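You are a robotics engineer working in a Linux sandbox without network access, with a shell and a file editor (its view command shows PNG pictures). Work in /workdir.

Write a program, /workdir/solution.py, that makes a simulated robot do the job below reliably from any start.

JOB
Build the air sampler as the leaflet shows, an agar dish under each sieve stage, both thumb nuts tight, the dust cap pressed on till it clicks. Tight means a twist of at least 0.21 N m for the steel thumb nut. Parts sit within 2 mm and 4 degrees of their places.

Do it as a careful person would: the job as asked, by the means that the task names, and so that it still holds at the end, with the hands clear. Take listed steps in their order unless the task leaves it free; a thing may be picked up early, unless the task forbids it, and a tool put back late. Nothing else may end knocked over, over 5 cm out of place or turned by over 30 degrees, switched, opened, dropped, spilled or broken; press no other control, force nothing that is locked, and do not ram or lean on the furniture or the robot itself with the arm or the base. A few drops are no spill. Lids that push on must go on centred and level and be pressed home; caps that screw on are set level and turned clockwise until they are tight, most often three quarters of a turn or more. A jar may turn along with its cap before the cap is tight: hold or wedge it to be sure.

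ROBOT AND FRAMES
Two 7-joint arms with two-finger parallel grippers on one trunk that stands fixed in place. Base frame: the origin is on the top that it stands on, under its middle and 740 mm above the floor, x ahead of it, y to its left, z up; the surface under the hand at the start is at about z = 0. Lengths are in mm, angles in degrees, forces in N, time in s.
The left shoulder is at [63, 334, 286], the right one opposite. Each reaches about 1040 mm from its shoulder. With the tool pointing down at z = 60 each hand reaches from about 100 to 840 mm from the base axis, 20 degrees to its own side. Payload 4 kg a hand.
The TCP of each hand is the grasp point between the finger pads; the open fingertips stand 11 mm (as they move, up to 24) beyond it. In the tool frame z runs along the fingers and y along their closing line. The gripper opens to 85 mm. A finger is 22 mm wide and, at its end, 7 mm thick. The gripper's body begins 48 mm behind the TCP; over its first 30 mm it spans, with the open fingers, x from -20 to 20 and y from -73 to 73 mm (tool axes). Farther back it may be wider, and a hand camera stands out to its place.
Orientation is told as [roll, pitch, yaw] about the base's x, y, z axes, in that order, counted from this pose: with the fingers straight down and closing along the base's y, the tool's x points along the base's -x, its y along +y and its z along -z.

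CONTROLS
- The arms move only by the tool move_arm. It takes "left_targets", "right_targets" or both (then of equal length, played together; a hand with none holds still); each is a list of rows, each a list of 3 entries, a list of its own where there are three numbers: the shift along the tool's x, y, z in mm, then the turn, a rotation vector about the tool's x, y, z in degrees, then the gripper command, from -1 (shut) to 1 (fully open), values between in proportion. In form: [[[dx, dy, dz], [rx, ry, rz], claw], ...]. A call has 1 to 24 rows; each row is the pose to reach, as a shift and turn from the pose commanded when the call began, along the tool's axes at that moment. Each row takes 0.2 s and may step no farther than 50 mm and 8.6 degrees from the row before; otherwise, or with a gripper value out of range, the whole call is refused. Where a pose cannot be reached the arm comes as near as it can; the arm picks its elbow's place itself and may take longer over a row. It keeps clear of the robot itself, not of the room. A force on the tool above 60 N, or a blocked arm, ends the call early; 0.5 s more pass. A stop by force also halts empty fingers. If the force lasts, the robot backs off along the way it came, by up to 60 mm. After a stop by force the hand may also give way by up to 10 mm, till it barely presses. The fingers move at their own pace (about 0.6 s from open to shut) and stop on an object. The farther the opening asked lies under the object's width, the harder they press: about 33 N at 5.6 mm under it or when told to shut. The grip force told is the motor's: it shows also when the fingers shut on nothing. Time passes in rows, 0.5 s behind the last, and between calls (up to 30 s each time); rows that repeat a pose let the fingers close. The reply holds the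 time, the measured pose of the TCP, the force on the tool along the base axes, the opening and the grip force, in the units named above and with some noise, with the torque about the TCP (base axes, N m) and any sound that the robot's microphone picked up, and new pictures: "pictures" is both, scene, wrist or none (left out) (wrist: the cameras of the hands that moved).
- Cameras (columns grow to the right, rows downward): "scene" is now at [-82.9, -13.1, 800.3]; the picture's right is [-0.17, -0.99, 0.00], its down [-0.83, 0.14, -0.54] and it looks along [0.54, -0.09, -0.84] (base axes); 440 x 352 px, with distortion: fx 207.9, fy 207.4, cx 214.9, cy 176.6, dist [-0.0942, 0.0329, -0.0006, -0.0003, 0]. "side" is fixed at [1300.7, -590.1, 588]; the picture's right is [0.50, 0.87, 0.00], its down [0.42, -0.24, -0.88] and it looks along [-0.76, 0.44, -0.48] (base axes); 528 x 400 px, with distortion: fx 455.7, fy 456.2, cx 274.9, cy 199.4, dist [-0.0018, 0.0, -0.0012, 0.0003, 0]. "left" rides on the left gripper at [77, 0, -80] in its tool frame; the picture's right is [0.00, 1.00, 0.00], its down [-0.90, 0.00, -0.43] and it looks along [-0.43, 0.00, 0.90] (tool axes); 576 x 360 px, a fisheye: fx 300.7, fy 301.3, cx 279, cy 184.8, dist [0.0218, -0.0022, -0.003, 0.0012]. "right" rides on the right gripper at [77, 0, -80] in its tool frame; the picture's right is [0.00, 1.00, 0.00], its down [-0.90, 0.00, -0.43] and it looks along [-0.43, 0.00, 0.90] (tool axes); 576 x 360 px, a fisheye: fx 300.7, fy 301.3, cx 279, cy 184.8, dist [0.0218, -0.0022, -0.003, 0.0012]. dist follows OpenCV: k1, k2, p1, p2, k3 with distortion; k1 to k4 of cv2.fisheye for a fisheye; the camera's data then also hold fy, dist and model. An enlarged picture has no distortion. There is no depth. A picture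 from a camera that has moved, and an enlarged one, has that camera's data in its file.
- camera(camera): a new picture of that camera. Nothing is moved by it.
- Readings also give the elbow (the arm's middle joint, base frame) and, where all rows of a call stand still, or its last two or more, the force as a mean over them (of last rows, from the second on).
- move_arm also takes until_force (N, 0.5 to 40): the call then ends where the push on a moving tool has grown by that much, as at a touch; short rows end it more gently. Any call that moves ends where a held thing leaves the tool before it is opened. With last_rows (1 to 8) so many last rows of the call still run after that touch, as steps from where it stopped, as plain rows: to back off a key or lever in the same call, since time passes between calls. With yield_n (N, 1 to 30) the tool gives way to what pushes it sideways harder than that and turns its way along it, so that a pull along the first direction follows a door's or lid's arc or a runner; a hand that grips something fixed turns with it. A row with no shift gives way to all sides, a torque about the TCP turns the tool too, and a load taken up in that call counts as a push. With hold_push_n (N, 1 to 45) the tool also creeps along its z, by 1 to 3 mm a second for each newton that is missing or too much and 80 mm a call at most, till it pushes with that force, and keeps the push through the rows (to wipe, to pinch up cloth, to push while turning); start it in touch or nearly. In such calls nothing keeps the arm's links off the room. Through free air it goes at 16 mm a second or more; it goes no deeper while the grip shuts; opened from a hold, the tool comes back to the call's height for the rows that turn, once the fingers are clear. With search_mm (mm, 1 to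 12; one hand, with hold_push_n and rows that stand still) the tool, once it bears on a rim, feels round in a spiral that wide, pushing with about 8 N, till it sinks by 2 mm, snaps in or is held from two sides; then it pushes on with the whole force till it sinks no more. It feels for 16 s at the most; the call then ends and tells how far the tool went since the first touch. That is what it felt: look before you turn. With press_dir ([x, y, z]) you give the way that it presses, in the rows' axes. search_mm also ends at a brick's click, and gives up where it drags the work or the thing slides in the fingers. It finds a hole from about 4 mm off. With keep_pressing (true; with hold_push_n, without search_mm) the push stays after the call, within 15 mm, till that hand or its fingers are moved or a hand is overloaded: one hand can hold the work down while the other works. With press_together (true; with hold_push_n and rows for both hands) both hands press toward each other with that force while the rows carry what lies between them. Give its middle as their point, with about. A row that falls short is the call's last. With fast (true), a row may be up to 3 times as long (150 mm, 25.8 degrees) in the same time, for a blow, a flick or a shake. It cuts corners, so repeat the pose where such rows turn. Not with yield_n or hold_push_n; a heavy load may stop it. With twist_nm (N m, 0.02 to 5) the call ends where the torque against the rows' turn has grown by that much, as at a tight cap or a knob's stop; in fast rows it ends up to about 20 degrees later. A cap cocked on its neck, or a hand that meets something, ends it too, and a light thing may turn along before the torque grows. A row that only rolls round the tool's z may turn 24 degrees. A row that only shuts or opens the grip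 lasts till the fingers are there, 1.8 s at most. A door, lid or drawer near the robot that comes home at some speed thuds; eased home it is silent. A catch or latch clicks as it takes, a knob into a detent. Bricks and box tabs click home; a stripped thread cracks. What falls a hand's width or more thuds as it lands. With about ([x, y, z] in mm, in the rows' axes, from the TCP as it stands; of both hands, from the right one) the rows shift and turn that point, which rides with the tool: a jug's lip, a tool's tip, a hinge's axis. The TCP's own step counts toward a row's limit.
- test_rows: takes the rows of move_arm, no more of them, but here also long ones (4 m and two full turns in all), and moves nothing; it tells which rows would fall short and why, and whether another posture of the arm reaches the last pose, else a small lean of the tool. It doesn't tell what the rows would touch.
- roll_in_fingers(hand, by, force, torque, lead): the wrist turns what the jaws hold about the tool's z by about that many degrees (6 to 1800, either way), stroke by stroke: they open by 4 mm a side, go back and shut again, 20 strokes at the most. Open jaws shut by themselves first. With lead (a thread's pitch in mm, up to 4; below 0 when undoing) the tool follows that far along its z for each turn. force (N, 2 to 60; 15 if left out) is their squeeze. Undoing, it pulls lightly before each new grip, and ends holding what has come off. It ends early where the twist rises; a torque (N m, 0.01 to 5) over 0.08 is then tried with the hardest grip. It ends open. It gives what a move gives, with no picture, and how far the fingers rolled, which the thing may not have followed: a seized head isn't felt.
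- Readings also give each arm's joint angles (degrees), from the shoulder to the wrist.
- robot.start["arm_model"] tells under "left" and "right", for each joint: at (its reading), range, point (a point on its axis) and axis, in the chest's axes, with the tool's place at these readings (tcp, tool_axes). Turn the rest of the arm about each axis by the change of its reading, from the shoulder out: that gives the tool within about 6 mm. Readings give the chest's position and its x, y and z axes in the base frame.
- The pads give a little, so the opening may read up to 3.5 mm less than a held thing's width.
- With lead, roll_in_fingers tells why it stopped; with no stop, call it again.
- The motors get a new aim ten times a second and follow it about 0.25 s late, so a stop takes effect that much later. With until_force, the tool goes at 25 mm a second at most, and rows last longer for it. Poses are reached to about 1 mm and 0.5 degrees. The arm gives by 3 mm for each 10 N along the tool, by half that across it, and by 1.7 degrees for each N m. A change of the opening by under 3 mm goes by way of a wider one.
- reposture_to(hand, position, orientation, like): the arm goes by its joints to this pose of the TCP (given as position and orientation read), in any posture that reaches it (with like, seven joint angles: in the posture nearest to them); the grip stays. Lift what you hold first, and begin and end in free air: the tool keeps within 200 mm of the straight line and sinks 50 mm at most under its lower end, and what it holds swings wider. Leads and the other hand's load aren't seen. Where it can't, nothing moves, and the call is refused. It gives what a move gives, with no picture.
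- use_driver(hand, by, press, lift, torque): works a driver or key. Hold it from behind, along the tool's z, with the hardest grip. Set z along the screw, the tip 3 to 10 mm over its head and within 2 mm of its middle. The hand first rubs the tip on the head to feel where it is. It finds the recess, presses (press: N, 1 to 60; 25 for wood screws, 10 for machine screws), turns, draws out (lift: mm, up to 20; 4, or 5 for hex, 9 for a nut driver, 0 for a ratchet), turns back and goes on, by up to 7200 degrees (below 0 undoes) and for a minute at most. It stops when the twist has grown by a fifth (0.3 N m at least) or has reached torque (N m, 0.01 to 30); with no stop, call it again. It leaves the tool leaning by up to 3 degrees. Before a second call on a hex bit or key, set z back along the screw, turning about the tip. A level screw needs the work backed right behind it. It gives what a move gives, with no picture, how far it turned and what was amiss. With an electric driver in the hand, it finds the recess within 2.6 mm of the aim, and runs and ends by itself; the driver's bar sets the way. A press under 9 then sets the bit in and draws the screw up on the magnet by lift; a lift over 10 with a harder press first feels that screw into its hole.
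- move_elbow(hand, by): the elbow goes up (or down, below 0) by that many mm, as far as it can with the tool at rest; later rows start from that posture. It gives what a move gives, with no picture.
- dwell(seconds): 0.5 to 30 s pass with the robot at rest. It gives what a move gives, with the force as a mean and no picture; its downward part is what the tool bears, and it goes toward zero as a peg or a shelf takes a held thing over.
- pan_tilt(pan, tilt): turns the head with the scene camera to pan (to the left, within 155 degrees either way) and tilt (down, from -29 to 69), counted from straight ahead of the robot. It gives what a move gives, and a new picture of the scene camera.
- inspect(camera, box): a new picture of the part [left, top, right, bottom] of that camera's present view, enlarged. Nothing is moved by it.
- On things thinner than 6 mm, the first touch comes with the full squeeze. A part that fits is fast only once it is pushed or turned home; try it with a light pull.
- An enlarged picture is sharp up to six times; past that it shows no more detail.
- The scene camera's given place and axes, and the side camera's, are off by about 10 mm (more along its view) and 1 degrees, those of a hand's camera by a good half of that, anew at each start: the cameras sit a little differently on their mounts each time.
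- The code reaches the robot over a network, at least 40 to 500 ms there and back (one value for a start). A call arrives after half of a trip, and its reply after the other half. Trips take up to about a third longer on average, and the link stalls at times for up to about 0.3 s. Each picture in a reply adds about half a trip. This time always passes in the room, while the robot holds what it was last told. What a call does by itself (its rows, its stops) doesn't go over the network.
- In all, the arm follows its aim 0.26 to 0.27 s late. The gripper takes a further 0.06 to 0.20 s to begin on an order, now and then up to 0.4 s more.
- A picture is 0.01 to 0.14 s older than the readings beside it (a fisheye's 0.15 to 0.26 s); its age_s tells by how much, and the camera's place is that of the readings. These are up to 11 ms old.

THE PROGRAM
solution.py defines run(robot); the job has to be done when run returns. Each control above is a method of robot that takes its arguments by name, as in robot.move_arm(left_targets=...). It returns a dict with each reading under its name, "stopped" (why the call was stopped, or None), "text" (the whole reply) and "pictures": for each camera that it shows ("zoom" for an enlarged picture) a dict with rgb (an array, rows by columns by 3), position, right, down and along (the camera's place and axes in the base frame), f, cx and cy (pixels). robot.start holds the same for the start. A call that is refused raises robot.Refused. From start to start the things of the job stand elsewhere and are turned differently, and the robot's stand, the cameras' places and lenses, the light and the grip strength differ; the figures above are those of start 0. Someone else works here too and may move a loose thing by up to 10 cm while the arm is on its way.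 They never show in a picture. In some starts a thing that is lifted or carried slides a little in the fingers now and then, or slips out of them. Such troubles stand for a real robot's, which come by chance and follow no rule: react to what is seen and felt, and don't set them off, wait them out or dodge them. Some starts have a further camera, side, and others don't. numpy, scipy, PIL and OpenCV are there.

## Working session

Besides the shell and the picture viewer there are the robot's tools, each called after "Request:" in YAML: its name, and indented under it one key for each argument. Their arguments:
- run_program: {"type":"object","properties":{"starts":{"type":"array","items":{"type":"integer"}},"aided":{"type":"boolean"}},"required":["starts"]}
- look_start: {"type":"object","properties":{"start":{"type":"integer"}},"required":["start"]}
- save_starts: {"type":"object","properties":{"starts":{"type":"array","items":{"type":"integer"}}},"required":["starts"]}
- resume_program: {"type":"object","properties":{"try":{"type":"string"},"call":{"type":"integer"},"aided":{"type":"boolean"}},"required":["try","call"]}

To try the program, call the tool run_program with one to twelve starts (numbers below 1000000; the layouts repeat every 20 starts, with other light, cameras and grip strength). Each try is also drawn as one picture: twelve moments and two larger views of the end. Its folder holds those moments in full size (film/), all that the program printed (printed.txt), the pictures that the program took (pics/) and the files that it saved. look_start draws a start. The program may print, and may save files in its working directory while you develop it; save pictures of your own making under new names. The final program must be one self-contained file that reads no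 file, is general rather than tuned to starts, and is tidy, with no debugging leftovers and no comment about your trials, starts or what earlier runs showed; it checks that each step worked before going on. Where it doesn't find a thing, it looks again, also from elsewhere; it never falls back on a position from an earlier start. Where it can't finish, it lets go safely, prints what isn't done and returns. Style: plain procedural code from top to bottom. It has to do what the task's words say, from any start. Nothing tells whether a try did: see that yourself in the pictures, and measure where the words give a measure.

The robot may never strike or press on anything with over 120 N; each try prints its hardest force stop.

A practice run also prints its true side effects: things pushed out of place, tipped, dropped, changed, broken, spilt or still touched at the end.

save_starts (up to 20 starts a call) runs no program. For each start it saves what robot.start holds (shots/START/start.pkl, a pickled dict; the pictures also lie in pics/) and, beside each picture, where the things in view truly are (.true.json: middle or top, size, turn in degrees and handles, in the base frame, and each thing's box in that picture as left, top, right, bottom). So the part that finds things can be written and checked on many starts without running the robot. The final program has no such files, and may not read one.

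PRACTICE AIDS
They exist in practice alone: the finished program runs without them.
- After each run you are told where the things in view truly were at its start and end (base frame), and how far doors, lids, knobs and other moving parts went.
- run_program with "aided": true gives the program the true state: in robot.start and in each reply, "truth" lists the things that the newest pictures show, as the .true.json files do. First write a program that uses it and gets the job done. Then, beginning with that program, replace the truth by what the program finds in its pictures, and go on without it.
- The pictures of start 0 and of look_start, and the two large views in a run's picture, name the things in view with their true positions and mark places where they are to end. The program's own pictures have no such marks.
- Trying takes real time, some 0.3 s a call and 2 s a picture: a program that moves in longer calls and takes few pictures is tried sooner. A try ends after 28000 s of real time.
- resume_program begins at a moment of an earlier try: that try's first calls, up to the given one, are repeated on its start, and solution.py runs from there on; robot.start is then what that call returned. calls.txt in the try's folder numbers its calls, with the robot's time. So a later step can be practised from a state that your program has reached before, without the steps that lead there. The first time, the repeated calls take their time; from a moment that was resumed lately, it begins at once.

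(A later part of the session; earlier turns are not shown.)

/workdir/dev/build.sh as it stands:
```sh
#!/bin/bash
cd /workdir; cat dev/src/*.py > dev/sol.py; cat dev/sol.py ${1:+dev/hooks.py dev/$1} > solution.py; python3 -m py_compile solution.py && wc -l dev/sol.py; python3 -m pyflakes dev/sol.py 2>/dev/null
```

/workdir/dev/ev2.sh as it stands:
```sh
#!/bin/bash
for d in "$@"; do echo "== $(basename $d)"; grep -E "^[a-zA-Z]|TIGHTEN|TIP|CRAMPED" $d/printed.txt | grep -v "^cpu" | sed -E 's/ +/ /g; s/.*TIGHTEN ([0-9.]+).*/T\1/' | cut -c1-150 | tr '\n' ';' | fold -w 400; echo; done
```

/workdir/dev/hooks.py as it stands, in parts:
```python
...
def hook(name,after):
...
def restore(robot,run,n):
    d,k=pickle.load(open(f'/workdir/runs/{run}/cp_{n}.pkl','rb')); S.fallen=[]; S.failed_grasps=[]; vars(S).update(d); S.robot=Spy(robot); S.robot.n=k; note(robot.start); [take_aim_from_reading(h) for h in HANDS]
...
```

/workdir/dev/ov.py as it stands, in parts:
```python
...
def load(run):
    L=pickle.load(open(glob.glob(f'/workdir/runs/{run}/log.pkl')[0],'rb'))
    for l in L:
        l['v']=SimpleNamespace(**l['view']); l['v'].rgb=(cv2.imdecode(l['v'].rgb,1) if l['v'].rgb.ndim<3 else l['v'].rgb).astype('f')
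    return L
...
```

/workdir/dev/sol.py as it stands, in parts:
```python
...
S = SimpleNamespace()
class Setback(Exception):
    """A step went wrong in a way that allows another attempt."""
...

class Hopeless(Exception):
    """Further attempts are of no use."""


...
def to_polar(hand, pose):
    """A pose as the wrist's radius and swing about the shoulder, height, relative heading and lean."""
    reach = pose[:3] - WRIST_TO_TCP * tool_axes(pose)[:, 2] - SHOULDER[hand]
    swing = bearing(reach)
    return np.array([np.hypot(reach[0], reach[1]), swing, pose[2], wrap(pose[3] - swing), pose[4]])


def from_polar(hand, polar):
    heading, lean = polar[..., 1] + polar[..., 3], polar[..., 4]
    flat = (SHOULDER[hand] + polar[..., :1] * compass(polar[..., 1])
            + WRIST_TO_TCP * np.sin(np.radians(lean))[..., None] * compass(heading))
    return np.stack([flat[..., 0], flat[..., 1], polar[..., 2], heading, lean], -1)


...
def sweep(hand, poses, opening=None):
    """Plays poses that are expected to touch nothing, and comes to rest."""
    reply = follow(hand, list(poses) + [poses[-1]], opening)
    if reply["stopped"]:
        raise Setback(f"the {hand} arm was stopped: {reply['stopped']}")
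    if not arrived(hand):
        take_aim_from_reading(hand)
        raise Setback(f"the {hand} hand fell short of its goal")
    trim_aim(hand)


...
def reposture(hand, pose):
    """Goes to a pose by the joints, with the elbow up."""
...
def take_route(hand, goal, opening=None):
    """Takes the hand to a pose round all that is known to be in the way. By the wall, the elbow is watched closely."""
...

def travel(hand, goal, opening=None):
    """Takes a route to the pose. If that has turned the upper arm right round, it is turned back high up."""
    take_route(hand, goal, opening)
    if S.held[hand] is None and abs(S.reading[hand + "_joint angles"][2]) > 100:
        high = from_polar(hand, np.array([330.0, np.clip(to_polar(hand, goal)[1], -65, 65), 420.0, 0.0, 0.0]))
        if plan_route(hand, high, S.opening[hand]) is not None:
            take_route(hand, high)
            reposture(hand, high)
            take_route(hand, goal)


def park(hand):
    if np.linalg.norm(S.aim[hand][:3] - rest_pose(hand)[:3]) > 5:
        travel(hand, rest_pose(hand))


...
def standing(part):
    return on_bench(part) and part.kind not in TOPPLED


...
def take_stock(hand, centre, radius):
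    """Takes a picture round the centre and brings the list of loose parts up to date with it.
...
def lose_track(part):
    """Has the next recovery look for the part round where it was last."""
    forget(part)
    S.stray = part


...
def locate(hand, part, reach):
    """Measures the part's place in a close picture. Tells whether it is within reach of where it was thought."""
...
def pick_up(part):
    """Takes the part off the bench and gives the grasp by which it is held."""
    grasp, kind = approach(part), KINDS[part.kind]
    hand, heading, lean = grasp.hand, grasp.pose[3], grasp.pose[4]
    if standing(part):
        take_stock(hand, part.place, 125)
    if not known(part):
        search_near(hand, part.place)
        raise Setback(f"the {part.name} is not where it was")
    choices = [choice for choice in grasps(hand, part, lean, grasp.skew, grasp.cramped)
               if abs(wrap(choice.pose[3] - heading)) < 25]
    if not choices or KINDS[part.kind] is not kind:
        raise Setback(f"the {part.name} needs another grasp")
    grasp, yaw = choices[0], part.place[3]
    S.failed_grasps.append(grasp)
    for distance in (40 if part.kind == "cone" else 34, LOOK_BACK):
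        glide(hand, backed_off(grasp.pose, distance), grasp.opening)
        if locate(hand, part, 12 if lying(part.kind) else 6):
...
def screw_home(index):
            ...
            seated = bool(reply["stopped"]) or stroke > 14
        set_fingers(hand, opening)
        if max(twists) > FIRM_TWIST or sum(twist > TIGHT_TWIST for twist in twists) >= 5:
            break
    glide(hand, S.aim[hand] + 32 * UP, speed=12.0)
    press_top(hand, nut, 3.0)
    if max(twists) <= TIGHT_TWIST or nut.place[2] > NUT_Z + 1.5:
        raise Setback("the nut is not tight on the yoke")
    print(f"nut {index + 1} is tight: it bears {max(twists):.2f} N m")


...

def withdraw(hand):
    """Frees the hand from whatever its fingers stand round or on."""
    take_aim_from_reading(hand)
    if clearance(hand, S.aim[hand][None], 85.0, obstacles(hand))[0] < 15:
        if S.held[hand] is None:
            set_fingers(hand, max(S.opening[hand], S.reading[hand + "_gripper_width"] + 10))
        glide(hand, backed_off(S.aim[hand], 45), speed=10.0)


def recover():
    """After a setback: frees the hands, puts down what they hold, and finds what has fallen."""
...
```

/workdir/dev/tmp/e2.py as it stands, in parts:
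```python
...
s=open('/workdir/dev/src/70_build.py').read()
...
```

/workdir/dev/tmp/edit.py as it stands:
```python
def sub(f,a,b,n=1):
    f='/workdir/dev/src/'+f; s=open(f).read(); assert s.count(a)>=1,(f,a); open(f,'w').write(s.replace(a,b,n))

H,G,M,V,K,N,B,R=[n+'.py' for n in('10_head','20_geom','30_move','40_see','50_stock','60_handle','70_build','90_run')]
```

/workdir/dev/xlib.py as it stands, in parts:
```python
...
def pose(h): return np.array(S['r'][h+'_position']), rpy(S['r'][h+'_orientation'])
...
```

```bash
cd /workdir/dev; sed -n '/CHECKPOINT red/,$p' ../runs/035_start161/printed.txt | grep -v "settle err\|move_elbow" | sed -E 's/ +/ /g' | cut -c1-190 | head -70
```

```text
#337 t841 CHECKPOINT red
#338 t845 APPROACH cone right [300. 373. 59. 70. 8.] open 32 skew 0 merit 40.9
#339 t845 stock right [300. 373.] 125 15 missing 
#341 t849 locate cone True [299.32 373.01 0. 0. ] sup 0.7 true- [-0.32 -0.01 0. 0. ]
 #343 t853.7 move_arm {'until_force': 7.0} stop: p [298.5, 373.3, 57.5] F [0.6, 0.4, 0.4] T [0.01, 0.0, 0.0] w 32.3 
#345 t857 picked [-8.22 0. 57.01] w 15.7 f 26.0
 #347 t864.1 move_arm {'until_force': 3.0} stop: stopped in row 11 (right hand): the force on the tool changed by as much as p [351.0, 0.1, 57.7] F [0.2, 0.2, 1.2] T [0.02, 0.01, 0.02] w 15.
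#349 t868 RELEASED cone [350.87 -0.05 0. 48.3 ] [351. 0. 95. 49. 8.]
#350 t870 APPROACH cone right [351. -0. 57. 50. 0.] open 32 skew 0 merit 40.9
#351 t870 stock right [351. -0.] 125 15 missing 
#353 t873 locate cone True [351.31 0.3 0. 0. ] sup 0.63 true- [-0.31 -0.3 0. 0. ]
 #355 t878.4 move_arm {'until_force': 7.0} stop: p [351.8, -0.3, 57.6] F [-0.6, 0.0, -0.2] T [0.01, -0.01, 0.02] w 32.4 
#357 t882 picked [-0.27 0. 58.1 ] w 15.5 f 26.5
 #358 TRUTH NEW inlet cone [359.0, -337.0, -716.0] tilt 101
 #358 t884.7 move_arm {} stop: stopped in row 10 (right hand): the held thing left the tool; the commanded p [237.7, 43.4, 238.3] F [1.2, 0.4, 0.4] T [0.02, 0.09, -0.02] w 0.1 {'heard': 'thu
the cone has slipped out of the fingers
#358 t885 CHECKPOINT RECOVER
 #359 TRUTH NEW inlet cone [348.0, -393.0, -722.0] tilt 114
 #360 TRUTH NEW inlet cone [348.0, -362.0, -722.0] tilt 114
 #361 TRUTH NEW inlet cone [312.0, -337.0, -722.0] tilt 114
#362 t894 FALLEN cone guess [351. 0. 182.] cone found [295.37 72.12 0. 0. 0. 0. ] score 0.12 margin -0.33 true- [ 16.63 -409.12 -750. 114. ]
#362 t894 FALLEN cone guess [351. 0. 182.] lying cone found [436.73 -23.89 0. 184.65 0. 0. ] score 0.07 margin -0.28 true- [-124.73 -313.11 -749.04 114. ]
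#368 t914 FALLEN cone guess [351. 0. 182.] cone found [339.92 49.82 0. 0. 0. 0. ] score 0.06 margin -0.39 true- [ -27.92 -386.82 -750. 114. ]
#368 t914 FALLEN cone guess [351. 0. 182.] lying cone found [441.64 -23.64 0. 178.53 0. 0. ] score 0.18 margin -0.17 true- [-129.64 -313.36 -749.04 114. ]
#370 t925 stock right [351. 0.] 150 14 missing ['cone']
#372 t929 stock right [351. 0.] 290 14 missing ['cone']
#374 t937 stock right [ 40. -90.] 290 14 missing ['cone']
#376 t944 stock right [360. -90.] 290 14 missing ['cone']
#379 t956 stock right [ 40. -400.] 290 14 missing ['cone']
#381 t964 stock right [ 360. -400.] 290 14 missing ['cone']
#383 t973 stock right [680. -90.] 290 14 missing ['cone']
#385 t981 stock right [ 680. -400.] 290 14 missing ['cone']
#387 t989 stock right [980. -90.] 290 14 missing ['cone']
#389 t997 stock right [ 980. -400.] 290 14 missing ['cone']
#393 t1015 stock left [40. 90.] 290 14 missing ['cone']
#395 t1024 stock left [360. 90.] 290 14 missing ['cone']
#399 t1037 stock left [ 40. 400.] 290 14 missing ['cone']
#402 t1050 stock left [360. 400.] 290 14 missing ['cone']
#404 t1058 stock left [680. 90.] 290 14 missing ['cone']
#406 t1066 stock left [680. 400.] 290 14 missing ['cone']
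#408 t1075 stock left [980. 90.] 290 14 missing ['cone']
#410 t1083 stock left [980. 400.] 290 14 missing ['cone']
#413 t1098 stock right [200. 70.] 290 14 missing ['cone']
#415 t1106 stock right [ 200. -240.] 290 14 missing ['cone']
#418 t1118 stock right [-120. 70.] 290 14 missing ['cone']
#420 t1127 stock right [520. 70.] 290 14 missing ['cone']
#423 t1140 stock right [-120. -240.] 290 14 missing ['cone']
#426 t1152 stock right [ 520. -240.] 290 14 missing ['cone']
#428 t1160 stock right [820. 70.] 290 14 missing ['cone']
#430 t1168 stock right [ 820. -240.] 290 14 missing ['cone']
#434 t1185 stock left [200. -70.] 290 14 missing ['cone']
#436 t1193 stock left [200. 240.] 290 14 missing ['cone']
#439 t1204 stock left [-120. -70.] 290 14 missing ['cone']
#441 t1211 stock left [520. -70.] 290 14 missing ['cone']
#444 t1225 stock left [-120. 240.] 290 16 missing []
#449 t1253 APPROACH cone lying cone left [-300. 414. 39. 261. 24.] open 70 skew 0 merit 32.4
 #450 TRUTH NEW sealed agar carton [-282.0, 479.0, 35.0] tilt 0
#451 t1255 locate cone False [-299.69 413.17 0. 81.15] sup 0.01 true- [ 611.69 -750.17 -749.04 114. ]
 #452 t1256.7 move_arm {} stop: stopped in row 3 (left hand): the held thing left the tool; the commanded p p [-295.5, 436.2, 88.9] F [-0.3, 0.1, -0.9] T [-0.03, 0.02, -0.02] w 70.8 
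the left arm was stopped: stopped in row 3 (left hand): the held thing left the tool; the commanded pose is now the measured one
#452 t1257 CHECKPOINT RECOVER
#453 t1261 APPROACH cone lying cone left [-230. 498. 36. 171. 0.] open 70 skew 0 merit 23.7
the left hand fell short of its goal
#454 t1264 CHECKPOINT RECOVER
the left hand fell short of its goal
#455 t1268 CHECKPOINT RECOVER
#456 t1272 APPROACH cone lying cone left [-230. 498. 36. 171. 0.] open 70 skew 0 merit 23.7
the left hand fell short of its goal
#457 t1274 CHECKPOINT RECOVER
the left hand fell short of its goal
```

```bash
cd /workdir/dev; python - <<'EOF'
import pickle,numpy as np
np.set_printoptions(suppress=True,linewidth=220,precision=1)
C=pickle.load(open('/workdir/runs/035_start158/calls.pkl','rb'))
for n,k,a,o in C:
    if (60<=n<=73 or 201<=n<=213) and k!='inspect' and ('right_targets' in a or a.get('hand')=='right'):
        print(n,k,a.get('like') and np.array(a['like']) .tolist() and np.array(a['like']),o['right_position'],o['right_orientation'],o['right_joint angles'],o['right_elbow'])
for n in (202,203,204): print(n,[c for c in C if c[0]==n][0][3].keys()-{k for k in C[0][3]})
d=pickle.load(open('/workdir/shots/0/start.pkl','rb')) if __import__('os').path.exists('/workdir/shots/0/start.pkl') else None
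for h in ('left','right'):
    m=d['arm_model'][h]; print(h,{k:(v if k!='joints' else [j['range'] for j in v]) for k,v in m.items() if k in('joints','range')})
EOF
```

```text
61 move_arm None [142.1, -50.7, 226.3] [0.0, 0.0, -0.1] [89.0, 3.3, 16.6, 119.5, -1.2, 57.3, 108.1] [64.9, -302.7, 705.1]
63 move_arm None [94.8, -122.1, 345.1] [0.0, 25.0, -29.9] [83.6, -17.4, 28.0, 117.3, -17.1, 80.2, 96.6] [50.2, -454.3, 690.4]
65 move_arm None [390.4, -145.8, 344.7] [-0.2, 24.9, -59.9] [53.1, 18.3, 58.8, 91.1, -35.3, 95.1, 128.3] [149.8, -226.5, 681.9]
67 move_arm None [290.4, -545.2, 419.9] [-0.3, 2.9, 148.4] [39.7, 21.3, 116.8, 89.3, -21.5, 98.2, 43.4] [189.9, -240.9, 678.2]
68 move_arm None [245.6, -551.2, 420.6] [0.1, 0.2, 130.2] [34.2, 24.1, 121.7, 90.5, -20.8, 101.6, 35.6] [216.4, -243.1, 666.7]
69 move_elbow None [245.9, -551.3, 420.7] [0.1, 0.2, 130.2] [74.2, 7.5, 136.2, 90.2, -5.1, 95.0, 12.0] [90.8, -276.9, 700.9]
70 move_arm None [272.3, -582.3, 420.3] [0.1, 0.1, 130.1] [76.0, -1.4, 127.9, 85.0, 1.1, 94.1, 2.2] [72.0, -340.4, 707.1]
71 reposture_to [-50.    2.3  -0.   83.6  -0.   94.2  -0. ] [271.8, -583.0, 419.8] [0.1, -0.1, 130.1] [57.7, -2.6, 107.2, 85.1, 2.6, 94.2, -0.2] [65.1, -349.6, 704.8]
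72 move_arm None [246.6, -552.8, 419.6] [0.1, -0.1, 130.1] [55.0, 11.6, 123.5, 90.3, -9.6, 96.1, 18.2] [126.3, -264.6, 695.4]
202 move_arm None [540.1, -29.3, 150.9] [0.0, 10.2, -115.5] [172.5, -55.1, 111.2, 86.1, 52.7, 64.9, -2.4] [400.7, -362.5, 530.8]
203 move_arm None [528.2, 14.1, 150.9] [0.3, 10.8, -109.3] [175.5, -69.0, 91.2, 83.4, 70.8, 80.6, -8.4] [451.2, -347.7, 440.8]
204 move_arm None [528.6, 13.7, 152.4] [0.2, 10.8, -109.3] [175.4, -68.9, 91.1, 83.4, 70.7, 80.7, -8.3] [450.7, -350.1, 442.0]
205 move_arm None [528.2, 14.6, 152.3] [0.0, 11.2, -109.4] [175.2, -69.1, 90.9, 83.6, 70.8, 80.3, -8.4] [447.9, -353.9, 442.7]
206 move_arm None [533.2, 12.4, 197.0] [0.0, 11.2, -110.0] [175.4, -62.7, 93.3, 79.3, 63.5, 80.8, -4.4] [430.9, -349.3, 487.3]
207 move_arm None [533.0, 12.2, 196.5] [0.0, 11.2, -110.0] [175.4, -62.1, 94.5, 79.3, 62.5, 80.0, -3.9] [428.8, -350.2, 488.5]
208 move_arm None [531.4, 13.0, 220.1] [-0.1, 11.7, -110.0] [175.3, -61.0, 92.2, 77.7, 61.8, 82.3, -3.5] [424.3, -348.9, 495.3]
209 move_arm None [531.2, 12.8, 219.5] [-0.2, 11.7, -110.0] [175.3, -62.2, 90.4, 77.7, 63.3, 83.6, -4.2] [427.7, -348.6, 486.6]
210 move_arm None [530.2, 11.5, 251.5] [0.3, 11.9, -109.9] [175.5, -57.6, 92.4, 75.1, 58.7, 84.0, -1.6] [413.0, -347.2, 516.8]
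211 move_arm None [530.6, 10.4, 267.2] [0.1, 12.4, -109.9] [175.4, -58.2, 89.0, 73.5, 60.0, 87.0, -1.7] [413.7, -344.0, 514.5]
212 move_arm None [531.3, 8.5, 286.3] [0.0, 12.8, -109.9] [175.3, -55.9, 90.1, 71.4, 57.2, 87.4, 0.3] [406.1, -347.4, 527.7]
213 move_arm None [532.5, 8.1, 297.5] [0.0, 13.0, -110.5] [175.4, -54.4, 91.1, 70.1, 55.6, 87.6, 1.0] [399.5, -343.2, 537.5]
202 {"right joints allow a turn about the tool's z of"}
203 {'right hand out of reach, approached as far as the arm can', "right joints allow a turn about the tool's z of"}
204 {'right hand out of reach, approached as far as the arm can', "right joints allow a turn about the tool's z of"}
left {'range': [[-175.0, 175.0], [-126.0, 126.0], [-175.0, 175.0], [2.0, 145.0], [-175.0, 175.0], [-117.0, 117.0], [-175.0, 175.0]]}
right {'range': [[-175.0, 175.0], [-126.0, 126.0], [-175.0, 175.0], [2.0, 145.0], [-175.0, 175.0], [-117.0, 117.0], [-175.0, 175.0]]}
```

```bash
cd /workdir/dev; python - <<'EOF'
import pickle,numpy as np,glob
np.set_printoptions(suppress=True,linewidth=220,precision=0)
for f in sorted(glob.glob('/workdir/runs/03[1-5]*/calls.pkl')):
    C=pickle.load(open(f,'rb')); out=[]
    for n,k,a,o in C:
        if k=='reposture_to':
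            J=np.array(o[a['hand']+'_joint angles']); 
            if n>2 or np.abs(J-a['like']).max()>15: out.append(f"{n}{a['hand'][0]} {np.array(a['like'])[:3]}->{J[:3]}")
    mx={h:np.abs(np.array([o[h+'_joint angles'] for n,k,a,o in C[2:] if h+'_joint angles' in o])).max(0)[[0,2,4,6]] for h in('left','right')}
    print(f.split('/')[-2][-3:],mx['left'],mx['right'],*out)
EOF
```

```text
100 [19.  5.  0.  0.] [ 73.  64.  41. 145.]
101 [116.  48.  27. 106.] [ 97.  83.  44. 144.]
102 [16.  2.  0.  0.] [102.  63.  39. 140.]
103 [16.  2.  0.  0.] [ 75.  62.  39. 116.]
104 [21.  7.  0.  0.] [ 70.  64.  42. 118.]
105 [13.  1.  0.  1.] [ 97. 158.  88. 154.] 171r [65.  2.  0.]->[56.  3. -9.]
106 [18.  4.  0.  0.] [ 75.  61.  41. 120.]
107 [120.  48.  80. 149.] [107. 165.  53. 120.] 78r [65.  2.  0.]->[62.  2. -3.]
108 [14.  0.  0.  1.] [ 67.  53.  52. 118.]
109 [21.  7.  1.  1.] [ 97.  65.  41. 140.]
110 [18.  4.  0.  0.] [ 74.  61.  66. 154.]
111 [21.  6.  0.  0.] [ 90.  62.  49. 146.]
112 [20.  6.  0.  0.] [130.  71.  46. 144.]
113 [124.  56.  43. 145.] [ 79.  50.  61. 108.]
114 [20.  6.  0.  0.] [ 72.  66.  44. 138.]
115 [16.  2.  0.  1.] [ 78.  59.  36. 152.]
116 [16.  2.  0.  1.] [ 86.  76.  58. 152.]
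117 [20.  6.  0.  0.] [ 70.  76.  42. 148.]
118 [113.  58.  43. 134.] [105.  68.  50. 129.]
119 [19.  5.  0.  1.] [ 75.  87.  41. 146.]
121 [115.  57.  40. 108.] [129.  86.  44. 145.]
127 [118. 146.  87. 147.] [111.  86.  39. 143.] 399l [65.  2. -0.]->[ 51.   3. -14.]
133 [118.  63.  41. 145.] [137.  84.  63. 144.]
138 [149.  98.  42. 163.] [108. 133.  53. 127.] 208r [-50.   2.  -0.]->[ 60.  -2. 110.]
127 [110.  48.  54. 123.] [100.  86.  41. 119.]
138 [107.  62.  38. 130.] [123.  59.  51. 130.]
149 [18.  3.  0.  0.] [ 81.  64.  62. 153.]
150 [12.  3.  0.  0.] [175. 107.  85. 151.] 293r [41.  2.  0.]->[47.  2.  6.]
151 [14.  1.  0.  0.] [ 63.  58.  38. 146.]
152 [20.  6.  1.  0.] [131.  73.  43. 149.]
154 [16.  2.  0.  1.] [ 73.  66.  42. 132.]
155 [13.  2.  0.  1.] [ 80.  61.  36. 142.]
156 [12.  2.  0.  0.] [ 63.  68.  68. 155.]
158 [103.  55.  43. 134.] [176. 136.  71. 128.] 71r [-50.   2.  -0.]->[ 58.  -3. 107.]
159 [20.  6.  0.  0.] [ 76.  61.  33. 116.]
161 [156. 122.  55. 143.] [101.  85.  44. 140.]
167 [115. 134. 175. 172.] [105.  86.  43. 120.] 219l [-50.   2.   0.]->[-58.   2.  -9.]
173 [121.  65.  48. 150.] [ 89.  63.  67. 175.]
```

```bash
cd /workdir/dev; cat > t_13.py <<'EOF'
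def run(robot):
    try:
        restore(robot,'035_start158',72)
        h='right'
        def J(t): print(t,S.reading[h+'_position'],S.reading[h+'_joint angles'])
        J('start')
        for r,sw in ((420,-50),(330,-50),(420,-30)):
            p=from_polar(h,np.array([r,sw,420.,0,0]))
            try: reposture(h,p)
            except Exception as e: print('ERR',e)
            J((r,sw)); print(S.reading['text'][-300:])
            if abs(S.reading[h+'_joint angles'][2])<40: break
    except Exception: traceback.print_exc(file=__import__('sys').stdout)
EOF
./build.sh t_13.py; ls ../runs/035_start158/*.pkl
```

```text
1969 dev/sol.py
../runs/035_start158/calls.pkl
../runs/035_start158/cp_124.pkl
../runs/035_start158/cp_141.pkl
../runs/035_start158/cp_163.pkl
../runs/035_start158/cp_179.pkl
../runs/035_start158/cp_199.pkl
../runs/035_start158/cp_203.pkl
../runs/035_start158/cp_204.pkl
../runs/035_start158/cp_205.pkl
../runs/035_start158/cp_206.pkl
../runs/035_start158/cp_207.pkl
../runs/035_start158/cp_208.pkl
../runs/035_start158/cp_209.pkl
../runs/035_start158/cp_210.pkl
../runs/035_start158/cp_211.pkl
../runs/035_start158/cp_212.pkl
../runs/035_start158/cp_66.pkl
../runs/035_start158/cp_93.pkl
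../runs/035_start158/log.pkl
```

Request:
resume_program:
  try: "035_start158"
  call: 72

```text
start 158: the program ran to its end; ended at 202 s after 0 calls; force stops 0; side effects: none; picture: runs/036_start158/film.png
truly, at the start (base frame, mm): agar dish middle [392.0, -40.0, 7.0], turned 143.0 degrees; blue sieve stage middle [362.0, -338.0, 13.0], turned -25.0 degrees; agar dish middle [358.0, 360.0, 7.0], turned -73.0 degrees; green sieve stage middle [78.0, -151.0, 13.0], turned 51.0 degrees; agar dish middle [308.0, 211.0, 7.0], turned 169.0 degrees; yellow sieve stage middle [233.0, -279.0, 13.0], turned -112.0 degrees; agar dish middle [323.0, 72.0, 7.0], turned -31.0 degrees; orange sieve stage middle [242.0, 87.0, 13.0], turned 158.0 degrees; agar dish middle [170.0, 390.0, 7.0], turned 112.0 degrees; red sieve stage middle [353.0, -234.0, 13.0], turned 20.0 degrees; inlet cone middle [271.0, -93.0, 28.0], turned 58.0 degrees; black yoke middle [126.0, 135.0, 5.0], turned 114.0 degrees; steel thumb nut middle [119.0, -4.0, 8.0], turned 1.0 degrees; steel thumb nut middle [5.0, 192.0, 8.0], turned 50.0 degrees; white dust cap middle [365.0, 160.0, 8.0], turned -115.0 degrees
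truly, at the end (base frame, mm): agar dish middle [392.0, -40.0, 7.0], turned 143.0 degrees; blue sieve stage middle [362.0, -338.0, 13.0], turned -25.0 degrees; agar dish middle [358.0, 360.0, 7.0], turned -73.0 degrees; green sieve stage middle [78.0, -151.0, 13.0], turned 51.0 degrees; agar dish middle [308.0, 211.0, 7.0], turned 169.0 degrees; yellow sieve stage middle [233.0, -279.0, 13.0], turned -112.0 degrees; agar dish middle [323.0, 72.0, 7.0], turned -31.0 degrees; orange sieve stage middle [242.0, 87.0, 13.0], turned 158.0 degrees; agar dish middle [170.0, 390.0, 7.0], turned 112.0 degrees; red sieve stage middle [353.0, -234.0, 13.0], turned 20.0 degrees; inlet cone middle [271.0, -93.0, 28.0], turned 58.0 degrees; black yoke middle [126.0, 135.0, 5.0], turned 114.0 degrees; steel thumb nut middle [119.0, -4.0, 8.0], turned 1.0 degrees; steel thumb nut middle [5.0, 192.0, 8.0], turned 50.0 degrees; white dust cap middle [365.0, 160.0, 8.0], turned -115.0 degrees
Traceback (most recent call last):
  File "solution.py", line 2071, in run
    restore(robot,'035_start158',72)
    ~~~~~~~^^^^^^^^^^^^^^^^^^^^^^^^^
  File "solution.py", line 2058, in restore
    d,k=pickle.load(open(f'/workdir/runs/{run}/cp_{n}.pkl','rb')); S.fallen=[]; S.failed_grasps=[]; vars(S).update(d); S.robot=Spy(robot); S.robot.n=k; note(robot.start); [take_aim_from_reading(h) for h in HANDS]
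                    ~~~~^^^^^^^^^^^^^^^^^^^^^^^^^^^^^^^^^^^^^^^^
FileNotFoundError: [Errno 2] No such file or directory: '/workdir/runs/035_start158/cp_72.pkl'
```

```bash
cd /workdir/dev; sed -i "s/'035_start158',72/'035_start158',66/" t_13.py; ./build.sh t_13.py
```

```text
1969 dev/sol.py
```

Request:
resume_program:
  try: "035_start158"
  call: 72

```text
start 158: the program ran to its end; ended at 208 s after 1 calls; force stops 0; side effects: none; picture: runs/037_start158/film.png
truly, at the start (base frame, mm): agar dish middle [392.0, -40.0, 7.0], turned 143.0 degrees; blue sieve stage middle [362.0, -338.0, 13.0], turned -25.0 degrees; agar dish middle [358.0, 360.0, 7.0], turned -73.0 degrees; green sieve stage middle [78.0, -151.0, 13.0], turned 51.0 degrees; agar dish middle [308.0, 211.0, 7.0], turned 169.0 degrees; yellow sieve stage middle [233.0, -279.0, 13.0], turned -112.0 degrees; agar dish middle [323.0, 72.0, 7.0], turned -31.0 degrees; orange sieve stage middle [242.0, 87.0, 13.0], turned 158.0 degrees; agar dish middle [170.0, 390.0, 7.0], turned 112.0 degrees; red sieve stage middle [353.0, -234.0, 13.0], turned 20.0 degrees; inlet cone middle [271.0, -93.0, 28.0], turned 58.0 degrees; black yoke middle [126.0, 135.0, 5.0], turned 114.0 degrees; steel thumb nut middle [119.0, -4.0, 8.0], turned 1.0 degrees; steel thumb nut middle [5.0, 192.0, 8.0], turned 50.0 degrees; white dust cap middle [365.0, 160.0, 8.0], turned -115.0 degrees
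truly, at the end (base frame, mm): agar dish middle [392.0, -40.0, 7.0], turned 143.0 degrees; blue sieve stage middle [362.0, -338.0, 13.0], turned -25.0 degrees; agar dish middle [358.0, 360.0, 7.0], turned -73.0 degrees; green sieve stage middle [78.0, -151.0, 13.0], turned 51.0 degrees; agar dish middle [308.0, 211.0, 7.0], turned 169.0 degrees; yellow sieve stage middle [233.0, -279.0, 13.0], turned -112.0 degrees; agar dish middle [323.0, 72.0, 7.0], turned -31.0 degrees; orange sieve stage middle [242.0, 87.0, 13.0], turned 158.0 degrees; agar dish middle [170.0, 390.0, 7.0], turned 112.0 degrees; red sieve stage middle [353.0, -234.0, 13.0], turned 20.0 degrees; inlet cone middle [271.0, -93.0, 28.0], turned 58.0 degrees; black yoke middle [126.0, 135.0, 5.0], turned 114.0 degrees; steel thumb nut middle [119.0, -4.0, 8.0], turned 1.0 degrees; steel thumb nut middle [5.0, 192.0, 8.0], turned 50.0 degrees; white dust cap middle [365.0, 160.0, 8.0], turned -115.0 degrees
start [246.5, -552.8, 419.5] [55.0, 11.6, 123.5, 90.3, -9.6, 96.1, 18.2]
#67 t208 UNFLIP right [ 330. -652.  420.  -50.    0.] [-49.9, 14.8, 0.4, 68.5, 0.0, 96.6, 0.5]
(420, -50) [329.8, -652.0, 419.8] [-49.9, 14.8, 0.4, 68.5, 0.0, 96.6, 0.5]
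orque: [-0.01, 0.01, 0.0]
right_gripper_width: 85.2
right_gripper_force: 0.1
right_joint angles: [-49.9, 14.8, 0.4, 68.5, 0.0, 96.6, 0.5]
right_elbow: [125.6, -414.7, 693.4]
chest position: [-0.1, 0.1, 285.8]
chest axes: [[1.0, 0.0, 0.0], [0.0, 1.0, 0.0], [0.0, 0.0, 1.0]]
head pan, tilt: [0.0, 68.7]
```

```bash
cd /workdir/dev/tmp; cat > e47.py <<'EOF'
from edit import *
sub(H,'''class Hopeless(Exception):''','''class FellShort(Setback):
    """The arm touched nothing, but could not reach its pose."""


class Hopeless(Exception):''')
sub(M,'raise Setback(f"the {hand} hand fell short of its goal")','raise FellShort(f"the {hand} hand fell short of its goal")')
f='../src/'+M; s=open(f).read(); a=s.index('def travel('); b=s.index('def park(')
open(f,'w').write(s[:a]+'''def wound_up(hand):
    """Whether the rows have turned the arm right round, towards the limits of its joints."""
    return (np.abs(S.reading[hand + "_joint angles"])[[0, 2, 4]] > (170, 100, 130)).any()


def unwind(hand):
    """Turns the arm back by its joints, high above the bench. With a joint at its limit, it rises only bit by bit."""
    high = from_polar(hand, np.array([420.0, np.clip(to_polar(hand, S.aim[hand])[1], -65, 65), 420.0, 0.0, 0.0]))
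    for _ in range(15):
        try:
            take_route(hand, high)
        except Blocked:
            return
        except FellShort:
            pass
        if S.aim[hand][2] > 300:
            reposture(hand, high)
            return


def travel(hand, goal, opening=None):
    """Takes a route to the pose, and sees to it that an empty hand arrives with its arm unwound."""
    take_route(hand, goal, opening)
    if S.held[hand] is None and wound_up(hand):
        unwind(hand)
        take_route(hand, goal)


'''+s[b:])
sub(B,'''        withdraw(hand)
        if S.held''','''        withdraw(hand)
        if wound_up(hand):
            unwind(hand)
        if S.held''')
sub(N,'''    if standing(part):
        take_stock(hand, part.place, 125)
    if not known''','''    if standing(part):
        take_stock(hand, part.place, 125)
    elif not locate(hand, part, 12):
        lose_track(part)
        raise Setback(f"the {part.name} is not where it was")
    if not known''')
EOF
python e47.py; cd ..; ./ev2.sh ../runs/035_* | sed -E 's/T0\.[0-9]+;//g; s/ is tight: it bears//g'
cat > t_13.py <<'EOF'
def run(robot):
    try:
        restore(robot,'035_start158',203)
        h='right'
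        def J(t): print(t,S.reading[h+'_position'],S.reading[h+'_joint angles'])
        hook('follow',lambda o,*a,**k:J('f'))
        J('start'); recover(); J('end')
    except Exception: traceback.print_exc(file=__import__('sys').stdout)
EOF
./build.sh t_13.py
```

```text
== 035_start149
nut 1 0.29 N m;nut 2 0.31 N m;nut 1 0.32 N m;the cap has clicked;
== 035_start150
the dish has slipped out of the fingers;#201 t424 TIP dish [ 5.47 0.05 29.06];the dish needs another grasp;#230 t479 TIP lying dish [ 1.5 0.01 37.58];#246 t518 TIP dish [ 5.68 0.01 28.37];the dish has slipped out of the fingers;nut 1 0.30 N m;nut 2 0.30 N m;nut 1 is tight: i
t bears 0.31 N m;the cap has clicked;
== 035_start151
the dish needs another grasp;the fingers closed to 8 mm on the yoke;the yoke needs another grasp;nut 1 0.37 N m;nut 2 0.35 N m;nut 1 0.35 N m;the cap has clicked;
== 035_start152
the yoke has slipped out of the fingers;the yoke has slipped out of the fingers;the right hand fell short of its goal;nut 1 0.37 N m;nut 2 0.36 N m;nut 1 0.43 N m;the cap has clicked;
== 035_start154
the dish needs another grasp;the yoke needs another grasp;the fingers closed to 0 mm on the yoke;the right hand fell short of its goal;the yoke has slipped out of the fingers;nut 1 0.46 N m;nut 2 0.39 N m;nut 1 0.38 N m;the cap has clicked;
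== 035_start155
the blue needs another grasp;the fingers closed to 0 mm on the nut;nut 1 0.40 N m;nut 2 0.48 N m;nut 1 0.40 N m;the cap has clicked;
== 035_start156
the dish is not where it was;#74 t195 TIP lying dish [ 2.76 0.04 35.74];#85 t226 TIP dish [ 5.79 -0.06 29.4 ];the dish needs another grasp;#115 t303 TIP lying dish [ 1.35 0.01 37.25];#140 t365 TIP dish [ 4.77 0.05 29.18];the right hand fell short of its goal;nut 1 0.33 N m;nut 2 0.36 N m;T0.
33;nut 1 0.33 N m;the cap has clicked;
== 035_start158
the right hand fell short of its goal;the right hand fell short of its goal;the right hand fell short of its goal;the right hand fell short of its goal;the right hand fell short of its goal;the right hand fell short of its goal;the right hand fell short of its goal;the right hand fell short of its goal;Not done (too many setbacks): fit the dish, fit the orange, fit the dish, fit the red, fit the c
one, move what the yoke would hem in, fit the yoke, fi;the right hand fell short of its goal;the right hand fell short of its goal;the right hand fell short of its goal;Not done: park the hands;
== 035_start159
the yellow is not where it was;nut 1 0.31 N m;nut 2 0.32 N m;nut 1 0.31 N m;the cap has clicked;
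== 035_start161
the dish has slipped out of the fingers;the cone has slipped out of the fingers;the left arm was stopped: stopped in row 3 (left hand): the held thing left the tool; the commanded pose is now the measured one;the left hand fell short of its goal;the left hand fell short of its goal;the left hand fell short of its goal;the left hand fell short of its goal;the left arm was stopped: stopped in row 4 
(left hand): the force on the tool passed its limit at 60 N (the readings are from after the stop); the com;the left hand fell short of its goal;Not done (too many setbacks): fit the cone, move what the yoke would hem in, fit the yoke, fit the nut, fit the nut, tighten nut 1, tighten nut 2, tig;the left hand fell short of its goal;
== 035_start167
it found no way there; nothing moved;nut 1 0.31 N m;nut 2 0.31 N m;nut 1 0.32 N m;the cap has clicked;
== 035_start173
the dish has slipped out of the fingers;the dish needs another grasp;#124 t324 TIP lying dish [ 2.56 0.06 36.93];#148 t376 TIP dish [ 6.6 0.01 28.91];#220 t527 APPROACH green left [ 100. -209. 30. 35. 0.] open 62 skew 0 CRAMPED merit 10.5;the nut has slipped out of the fingers;nut 1 0.35 N m;nut 2 0.36 N m;nut 1 0.35 
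N m;the cap has clicked;
1995 dev/sol.py
```

Request:
resume_program:
  try: "035_start158"
  call: 203

```text
start 158: the program ran to its end; ended at 507 s after 11 calls; force stops 0; side effects: none; picture: runs/038_start158/film.png
truly, at the start (base frame, mm): agar dish middle [392.0, -40.0, 7.0], turned 143.0 degrees; blue sieve stage middle [362.0, -338.0, 13.0], turned -25.0 degrees; agar dish middle [358.0, 360.0, 7.0], turned -73.0 degrees; green sieve stage middle [78.0, -151.0, 13.0], turned 51.0 degrees; agar dish middle [308.0, 211.0, 7.0], turned 169.0 degrees; yellow sieve stage middle [233.0, -279.0, 13.0], turned -112.0 degrees; agar dish middle [323.0, 72.0, 7.0], turned -31.0 degrees; orange sieve stage middle [242.0, 87.0, 13.0], turned 158.0 degrees; agar dish middle [170.0, 390.0, 7.0], turned 112.0 degrees; red sieve stage middle [353.0, -234.0, 13.0], turned 20.0 degrees; inlet cone middle [271.0, -93.0, 28.0], turned 58.0 degrees; black yoke middle [126.0, 135.0, 5.0], turned 114.0 degrees; steel thumb nut middle [119.0, -4.0, 8.0], turned 1.0 degrees; steel thumb nut middle [5.0, 192.0, 8.0], turned 50.0 degrees; white dust cap middle [365.0, 160.0, 8.0], turned -115.0 degrees
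truly, at the end (base frame, mm): agar dish middle [184.0, -50.0, 58.0], turned 143.0 degrees; blue sieve stage middle [185.0, -50.0, 43.0], turned -9.0 degrees; agar dish middle [358.0, 360.0, 7.0], turned -73.0 degrees; green sieve stage middle [184.0, -50.0, 64.0], turned 151.0 degrees; agar dish middle [184.0, -51.0, 79.0], turned 148.0 degrees; yellow sieve stage middle [184.0, -51.0, 85.0], turned -92.0 degrees; agar dish middle [185.0, -49.0, 37.0], turned -41.0 degrees; orange sieve stage middle [242.0, 87.0, 13.0], turned 158.0 degrees; agar dish middle [170.0, 390.0, 7.0], turned 112.0 degrees; red sieve stage middle [353.0, -234.0, 13.0], turned 20.0 degrees; inlet cone middle [271.0, -93.0, 28.0], turned 58.0 degrees; black yoke middle [126.0, 135.0, 5.0], turned 114.0 degrees; steel thumb nut middle [119.0, -4.0, 8.0], turned 1.0 degrees; steel thumb nut middle [5.0, 192.0, 8.0], turned 50.0 degrees; white dust cap middle [365.0, 160.0, 8.0], turned -115.0 degrees
start [528.3, 14.1, 151.1] [175.5, -69.0, 91.2, 83.4, 70.8, 80.6, -8.4]
#203 t490 CHECKPOINT RECOVER
f [528.5, 13.6, 152.2] [175.4, -68.9, 91.1, 83.4, 70.7, 80.7, -8.3]
f [529.9, 13.2, 195.3] [175.3, -66.1, 88.4, 79.7, 67.4, 84.2, -6.0]
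f [531.8, 11.6, 218.5] [175.4, -62.2, 90.5, 77.8, 63.6, 83.8, -4.3]
f [532.1, 11.5, 230.7] [175.6, -61.3, 90.1, 76.4, 62.8, 84.9, -3.5]
f [531.1, 10.1, 251.5] [175.4, -59.8, 89.0, 74.9, 61.4, 86.4, -3.1]
f [532.2, 9.5, 261.8] [175.1, -59.0, 88.4, 74.4, 61.1, 86.7, -2.7]
f [533.0, 9.1, 274.9] [175.5, -54.2, 94.9, 72.5, 54.4, 83.9, 0.6]
f [533.8, 7.9, 284.5] [175.1, -53.7, 94.2, 71.6, 53.9, 84.6, 1.2]
f [536.0, 7.2, 293.6] [175.4, -53.2, 94.1, 70.1, 53.5, 85.7, 1.5]
f [535.4, 6.3, 308.2] [175.2, -54.4, 89.3, 69.2, 56.6, 88.9, 0.2]
#214 t507 UNFLIP right [ 413. -102.  420.   33.    0.] [32.9, 14.7, 0.5, 68.6, -0.2, 96.6, 0.5]
end [412.5, -102.9, 420.2] [32.9, 14.7, 0.5, 68.6, -0.2, 96.6, 0.5]
```

```bash
cd /workdir/dev; F='grep -v -E "settle err|move_elbow|TIGHTEN"'; p(){ sed -n "/^#$2 /,/^#$3 /p" ../runs/035_start$1/printed.txt | grep -v -E "settle err|move_elbow|TIGHTEN" | sed -E 's/ +/ /g; s/stopped in row.*p \[/S [/' | cut -c1-175; echo; }; grep -n "" ../runs/035_start156/printed.txt | sed -n '/CHECKPOINT prepared/,/TIP dish/p' | grep -v -E "settle err|move_elbow|TIGHTEN" | sed -E 's/ +/ /g' | cut -c1-175; for s in 151 154 155; do echo == $s; grep -B7 -A3 "fingers closed to" ../runs/035_start$s/printed.txt | grep -v -E "move_elbow|TIGHTEN" | sed -E 's/ +/ /g' | cut -c1-175; done
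```

```text
12:#39 t111 CHECKPOINT prepared
13:#40 t118 APPROACH dish right [ 553. -292. 30. 290. 0.] open 51 skew 0 merit 36.5
14:#41 t118 stock right [ 553. -292.] 125 15 missing 
15: #42 TRUTH NEW agar dish [489.0, -294.0, 7.0] tilt 0
16: #43 TRUTH NEW agar dish [457.0, -294.0, 7.0] tilt 0
17:#43 t122 locate dish False [ 551.62 -293.09 0. 0. ] sup 0.0 true- [ -7.62 -64.91 0.5 0. ]
18:#45 t124 locate dish False [ 551.62 -293.09 0. 0. ] sup 0.0 true- [ -7.62 -64.91 0.5 0. ]
19:the dish is not where it was
20:#45 t124 CHECKPOINT RECOVER
21:#53 t140 FALLEN dish guess [ 552. -293. 0.] dish found None score 0.0 margin -0.55 true- None
22:#53 t140 FALLEN dish guess [ 552. -293. 0.] lying dish found [ 458. -293.31 0. 218.74 0. 0. ] score 0.23 margin -0.12 true- [ -1. -0.69 -10.49 0. ]
23:#53 t140 FALLEN dish guess [ 552. -293. 0.] upturned dish found None score 0.0 margin -0.58 true- None
24:#55 t144 stock right [ 552. -293.] 150 15 missing []
25:#56 t152 APPROACH dish upturned dish right [ 458. -294. 26. 310. 0.] open 51 skew 0 merit 37.7
26:#58 t154 locate dish True [ 457.55 -293.41 0. 0. ] sup 0.79 true- [-0.55 -0.59 0.6 0. ]
28: #60 t158.1 move_arm {'until_force': 7.0} stop: p [457.2, -294.3, 25.9] F [-0.2, 0.1, 0.2] T [-0.01, -0.01, -0.01] w 51.3 
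29:#62 t162 picked [-0.01 0. 26. ] w 34.4 f 23.0
30: #64 t174.5 move_arm {'until_force': 3.0} stop: stopped in row 11 (right hand): the force on the tool changed by as much as p [500.4, -300.2, 26.4] F [-0.2, -0.1, 0.3] T [0
31:#66 t178 RELEASED upturned dish [ 500.34 -300.25 0. 3.9 ] [ 500. -300. 65. 4. -0.]
33:#68 t186 APPROACH dish upturned dish right [ 505. -314. 24. 110. 58.] open 51 skew 0 merit 17.6
34:#70 t187 locate dish True [ 501.64 -299.51 0. 3.9 ] sup 0.69 true- [-0.64 -0.49 0.6 0. ]
36: #72 t191.6 move_arm {'until_force': 7.0} stop: p [506.5, -313.0, 22.9] F [0.0, -0.3, 0.1] T [0.0, -0.02, 0.04] w 51.0 
37:#74 t195 picked [-11.76 0. 24.2 ] w 35.2 f 23.3
38:#74 t195 TIP lying dish [ 2.76 0.04 35.74]
39: #75 TRUTH NEW agar dish [674.0, -301.0, 34.0] tilt 90
40: #76 t207.0 move_arm {'until_force': 3.0} stop: stopped in row 12 (right hand): the force on the tool changed by as much as p [682.5, -285.6, 31.8] F [0.4, -0.5, 1.5] T [-0
41: #77 TRUTH NEW agar dish [669.0, -297.0, 18.0] tilt 90
42:#78 t211 RELEASED lying dish [ 674.97 -300.33 0. 62.91] [ 683. -286. 70. 63. -32.]
43:#79 t215 APPROACH dish lying dish right [ 665. -319. 28. 63. 58.] open 51 skew 0 merit 14.7
44:#81 t217 locate dish True [ 669.37 -296.78 0. 61.77] sup 0.4 true- [-0.37 -0.22 0.51 90. ]
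46: #83 t222.3 move_arm {'until_force': 7.0} stop: p [659.3, -315.5, 28.4] F [-0.7, 0.3, 0.2] T [-0.01, 0.02, 0.02] w 50.8 
47:#85 t226 picked [-12.52 0. 33.1 ] w 34.6 f 23.2
48:#85 t226 TIP dish [ 5.79 -0.06 29.4 ]
== 151
#260 t564 CHECKPOINT cone
#261 t569 APPROACH yoke right [830. -98. 27. 65. 32.] open 68 skew 30 merit 36.7
#262 t569 stock right [831. -94.] 125 15 missing 
#264 t572 locate yoke True [831.04 -94.44 0. 94.57] sup 0.59 true- [-0.04 0.44 0. 0.43]
#265 t574 settle err [ 0.39 -0.39 0.34 -0.06 0.2 ]
 #266 t575.6 move_arm {'until_force': 7.0} stop: p [829.4, -98.3, 27.0] F [0.2, -0.2, -0.2] T [-0.01, -0.01, -0.03] w 68.1 
 #267 TRUTH NEW black yoke [823.0, -85.0, 5.0] tilt 0
the fingers closed to 8 mm on the yoke
#267 t578 CHECKPOINT RECOVER
#272 t587 APPROACH yoke right [829. -98. 27. 65. 32.] open 68 skew 30 merit 36.7
#273 t587 stock right [831. -94.] 125 15 missing 
== 154
#293 t646 CHECKPOINT RECOVER
#298 t656 APPROACH yoke right [764. 32. 27. 81. 32.] open 68 skew 30 merit 36.3
#299 t656 stock right [765. 36.] 125 15 missing 
#301 t659 locate yoke True [764.61 36.16 0. 111.18] sup 0.56 true- [-0.61 -0.16 0. -0.18]
#302 t661 settle err [-0.45 -0.82 0.64 -0.17 -0.3 ]
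 #303 t663.0 move_arm {'until_force': 7.0} stop: p [763.3, 31.5, 27.2] F [-0.1, -0.1, -0.3] T [-0.01, 0.0, -0.03] w 68.0 
 #304 TRUTH NEW black yoke [757.0, 40.0, 5.0] tilt 0
the fingers closed to 0 mm on the yoke
#304 t665 CHECKPOINT RECOVER
the right hand fell short of its goal
#309 t674 CHECKPOINT RECOVER
== 155
#319 t711 CHECKPOINT yoke
#320 t715 APPROACH nut right [ 763. -363. 27. 0. 0.] open 44 skew 0 merit 40.8
#321 t715 stock right [ 763. -363.] 125 15 missing 
#323 t718 locate nut True [ 763.57 -363.46 0. 0. ] sup 0.63 true- [ 0.43 -0.54 0.5 0. ]
#325 t723 settle err [-0.77 -0.34 -0.77 0.1 0.1 ]
 #326 TRUTH NEW steel thumb nut [689.0, -361.0, 8.0] tilt 0
 #326 t725.3 move_arm {'until_force': 7.0} stop: p [762.8, -363.5, 26.7] F [0.1, -0.9, 0.0] T [0.0, 0.04, -0.03] w 43.8 
the fingers closed to 0 mm on the nut
#327 t727 CHECKPOINT RECOVER
#332 t736 APPROACH nut right [ 865. -336. 29. 0. 16.] open 44 skew 0 merit 41.0
#333 t736 stock right [ 866. -336.] 125 14 missing 
```

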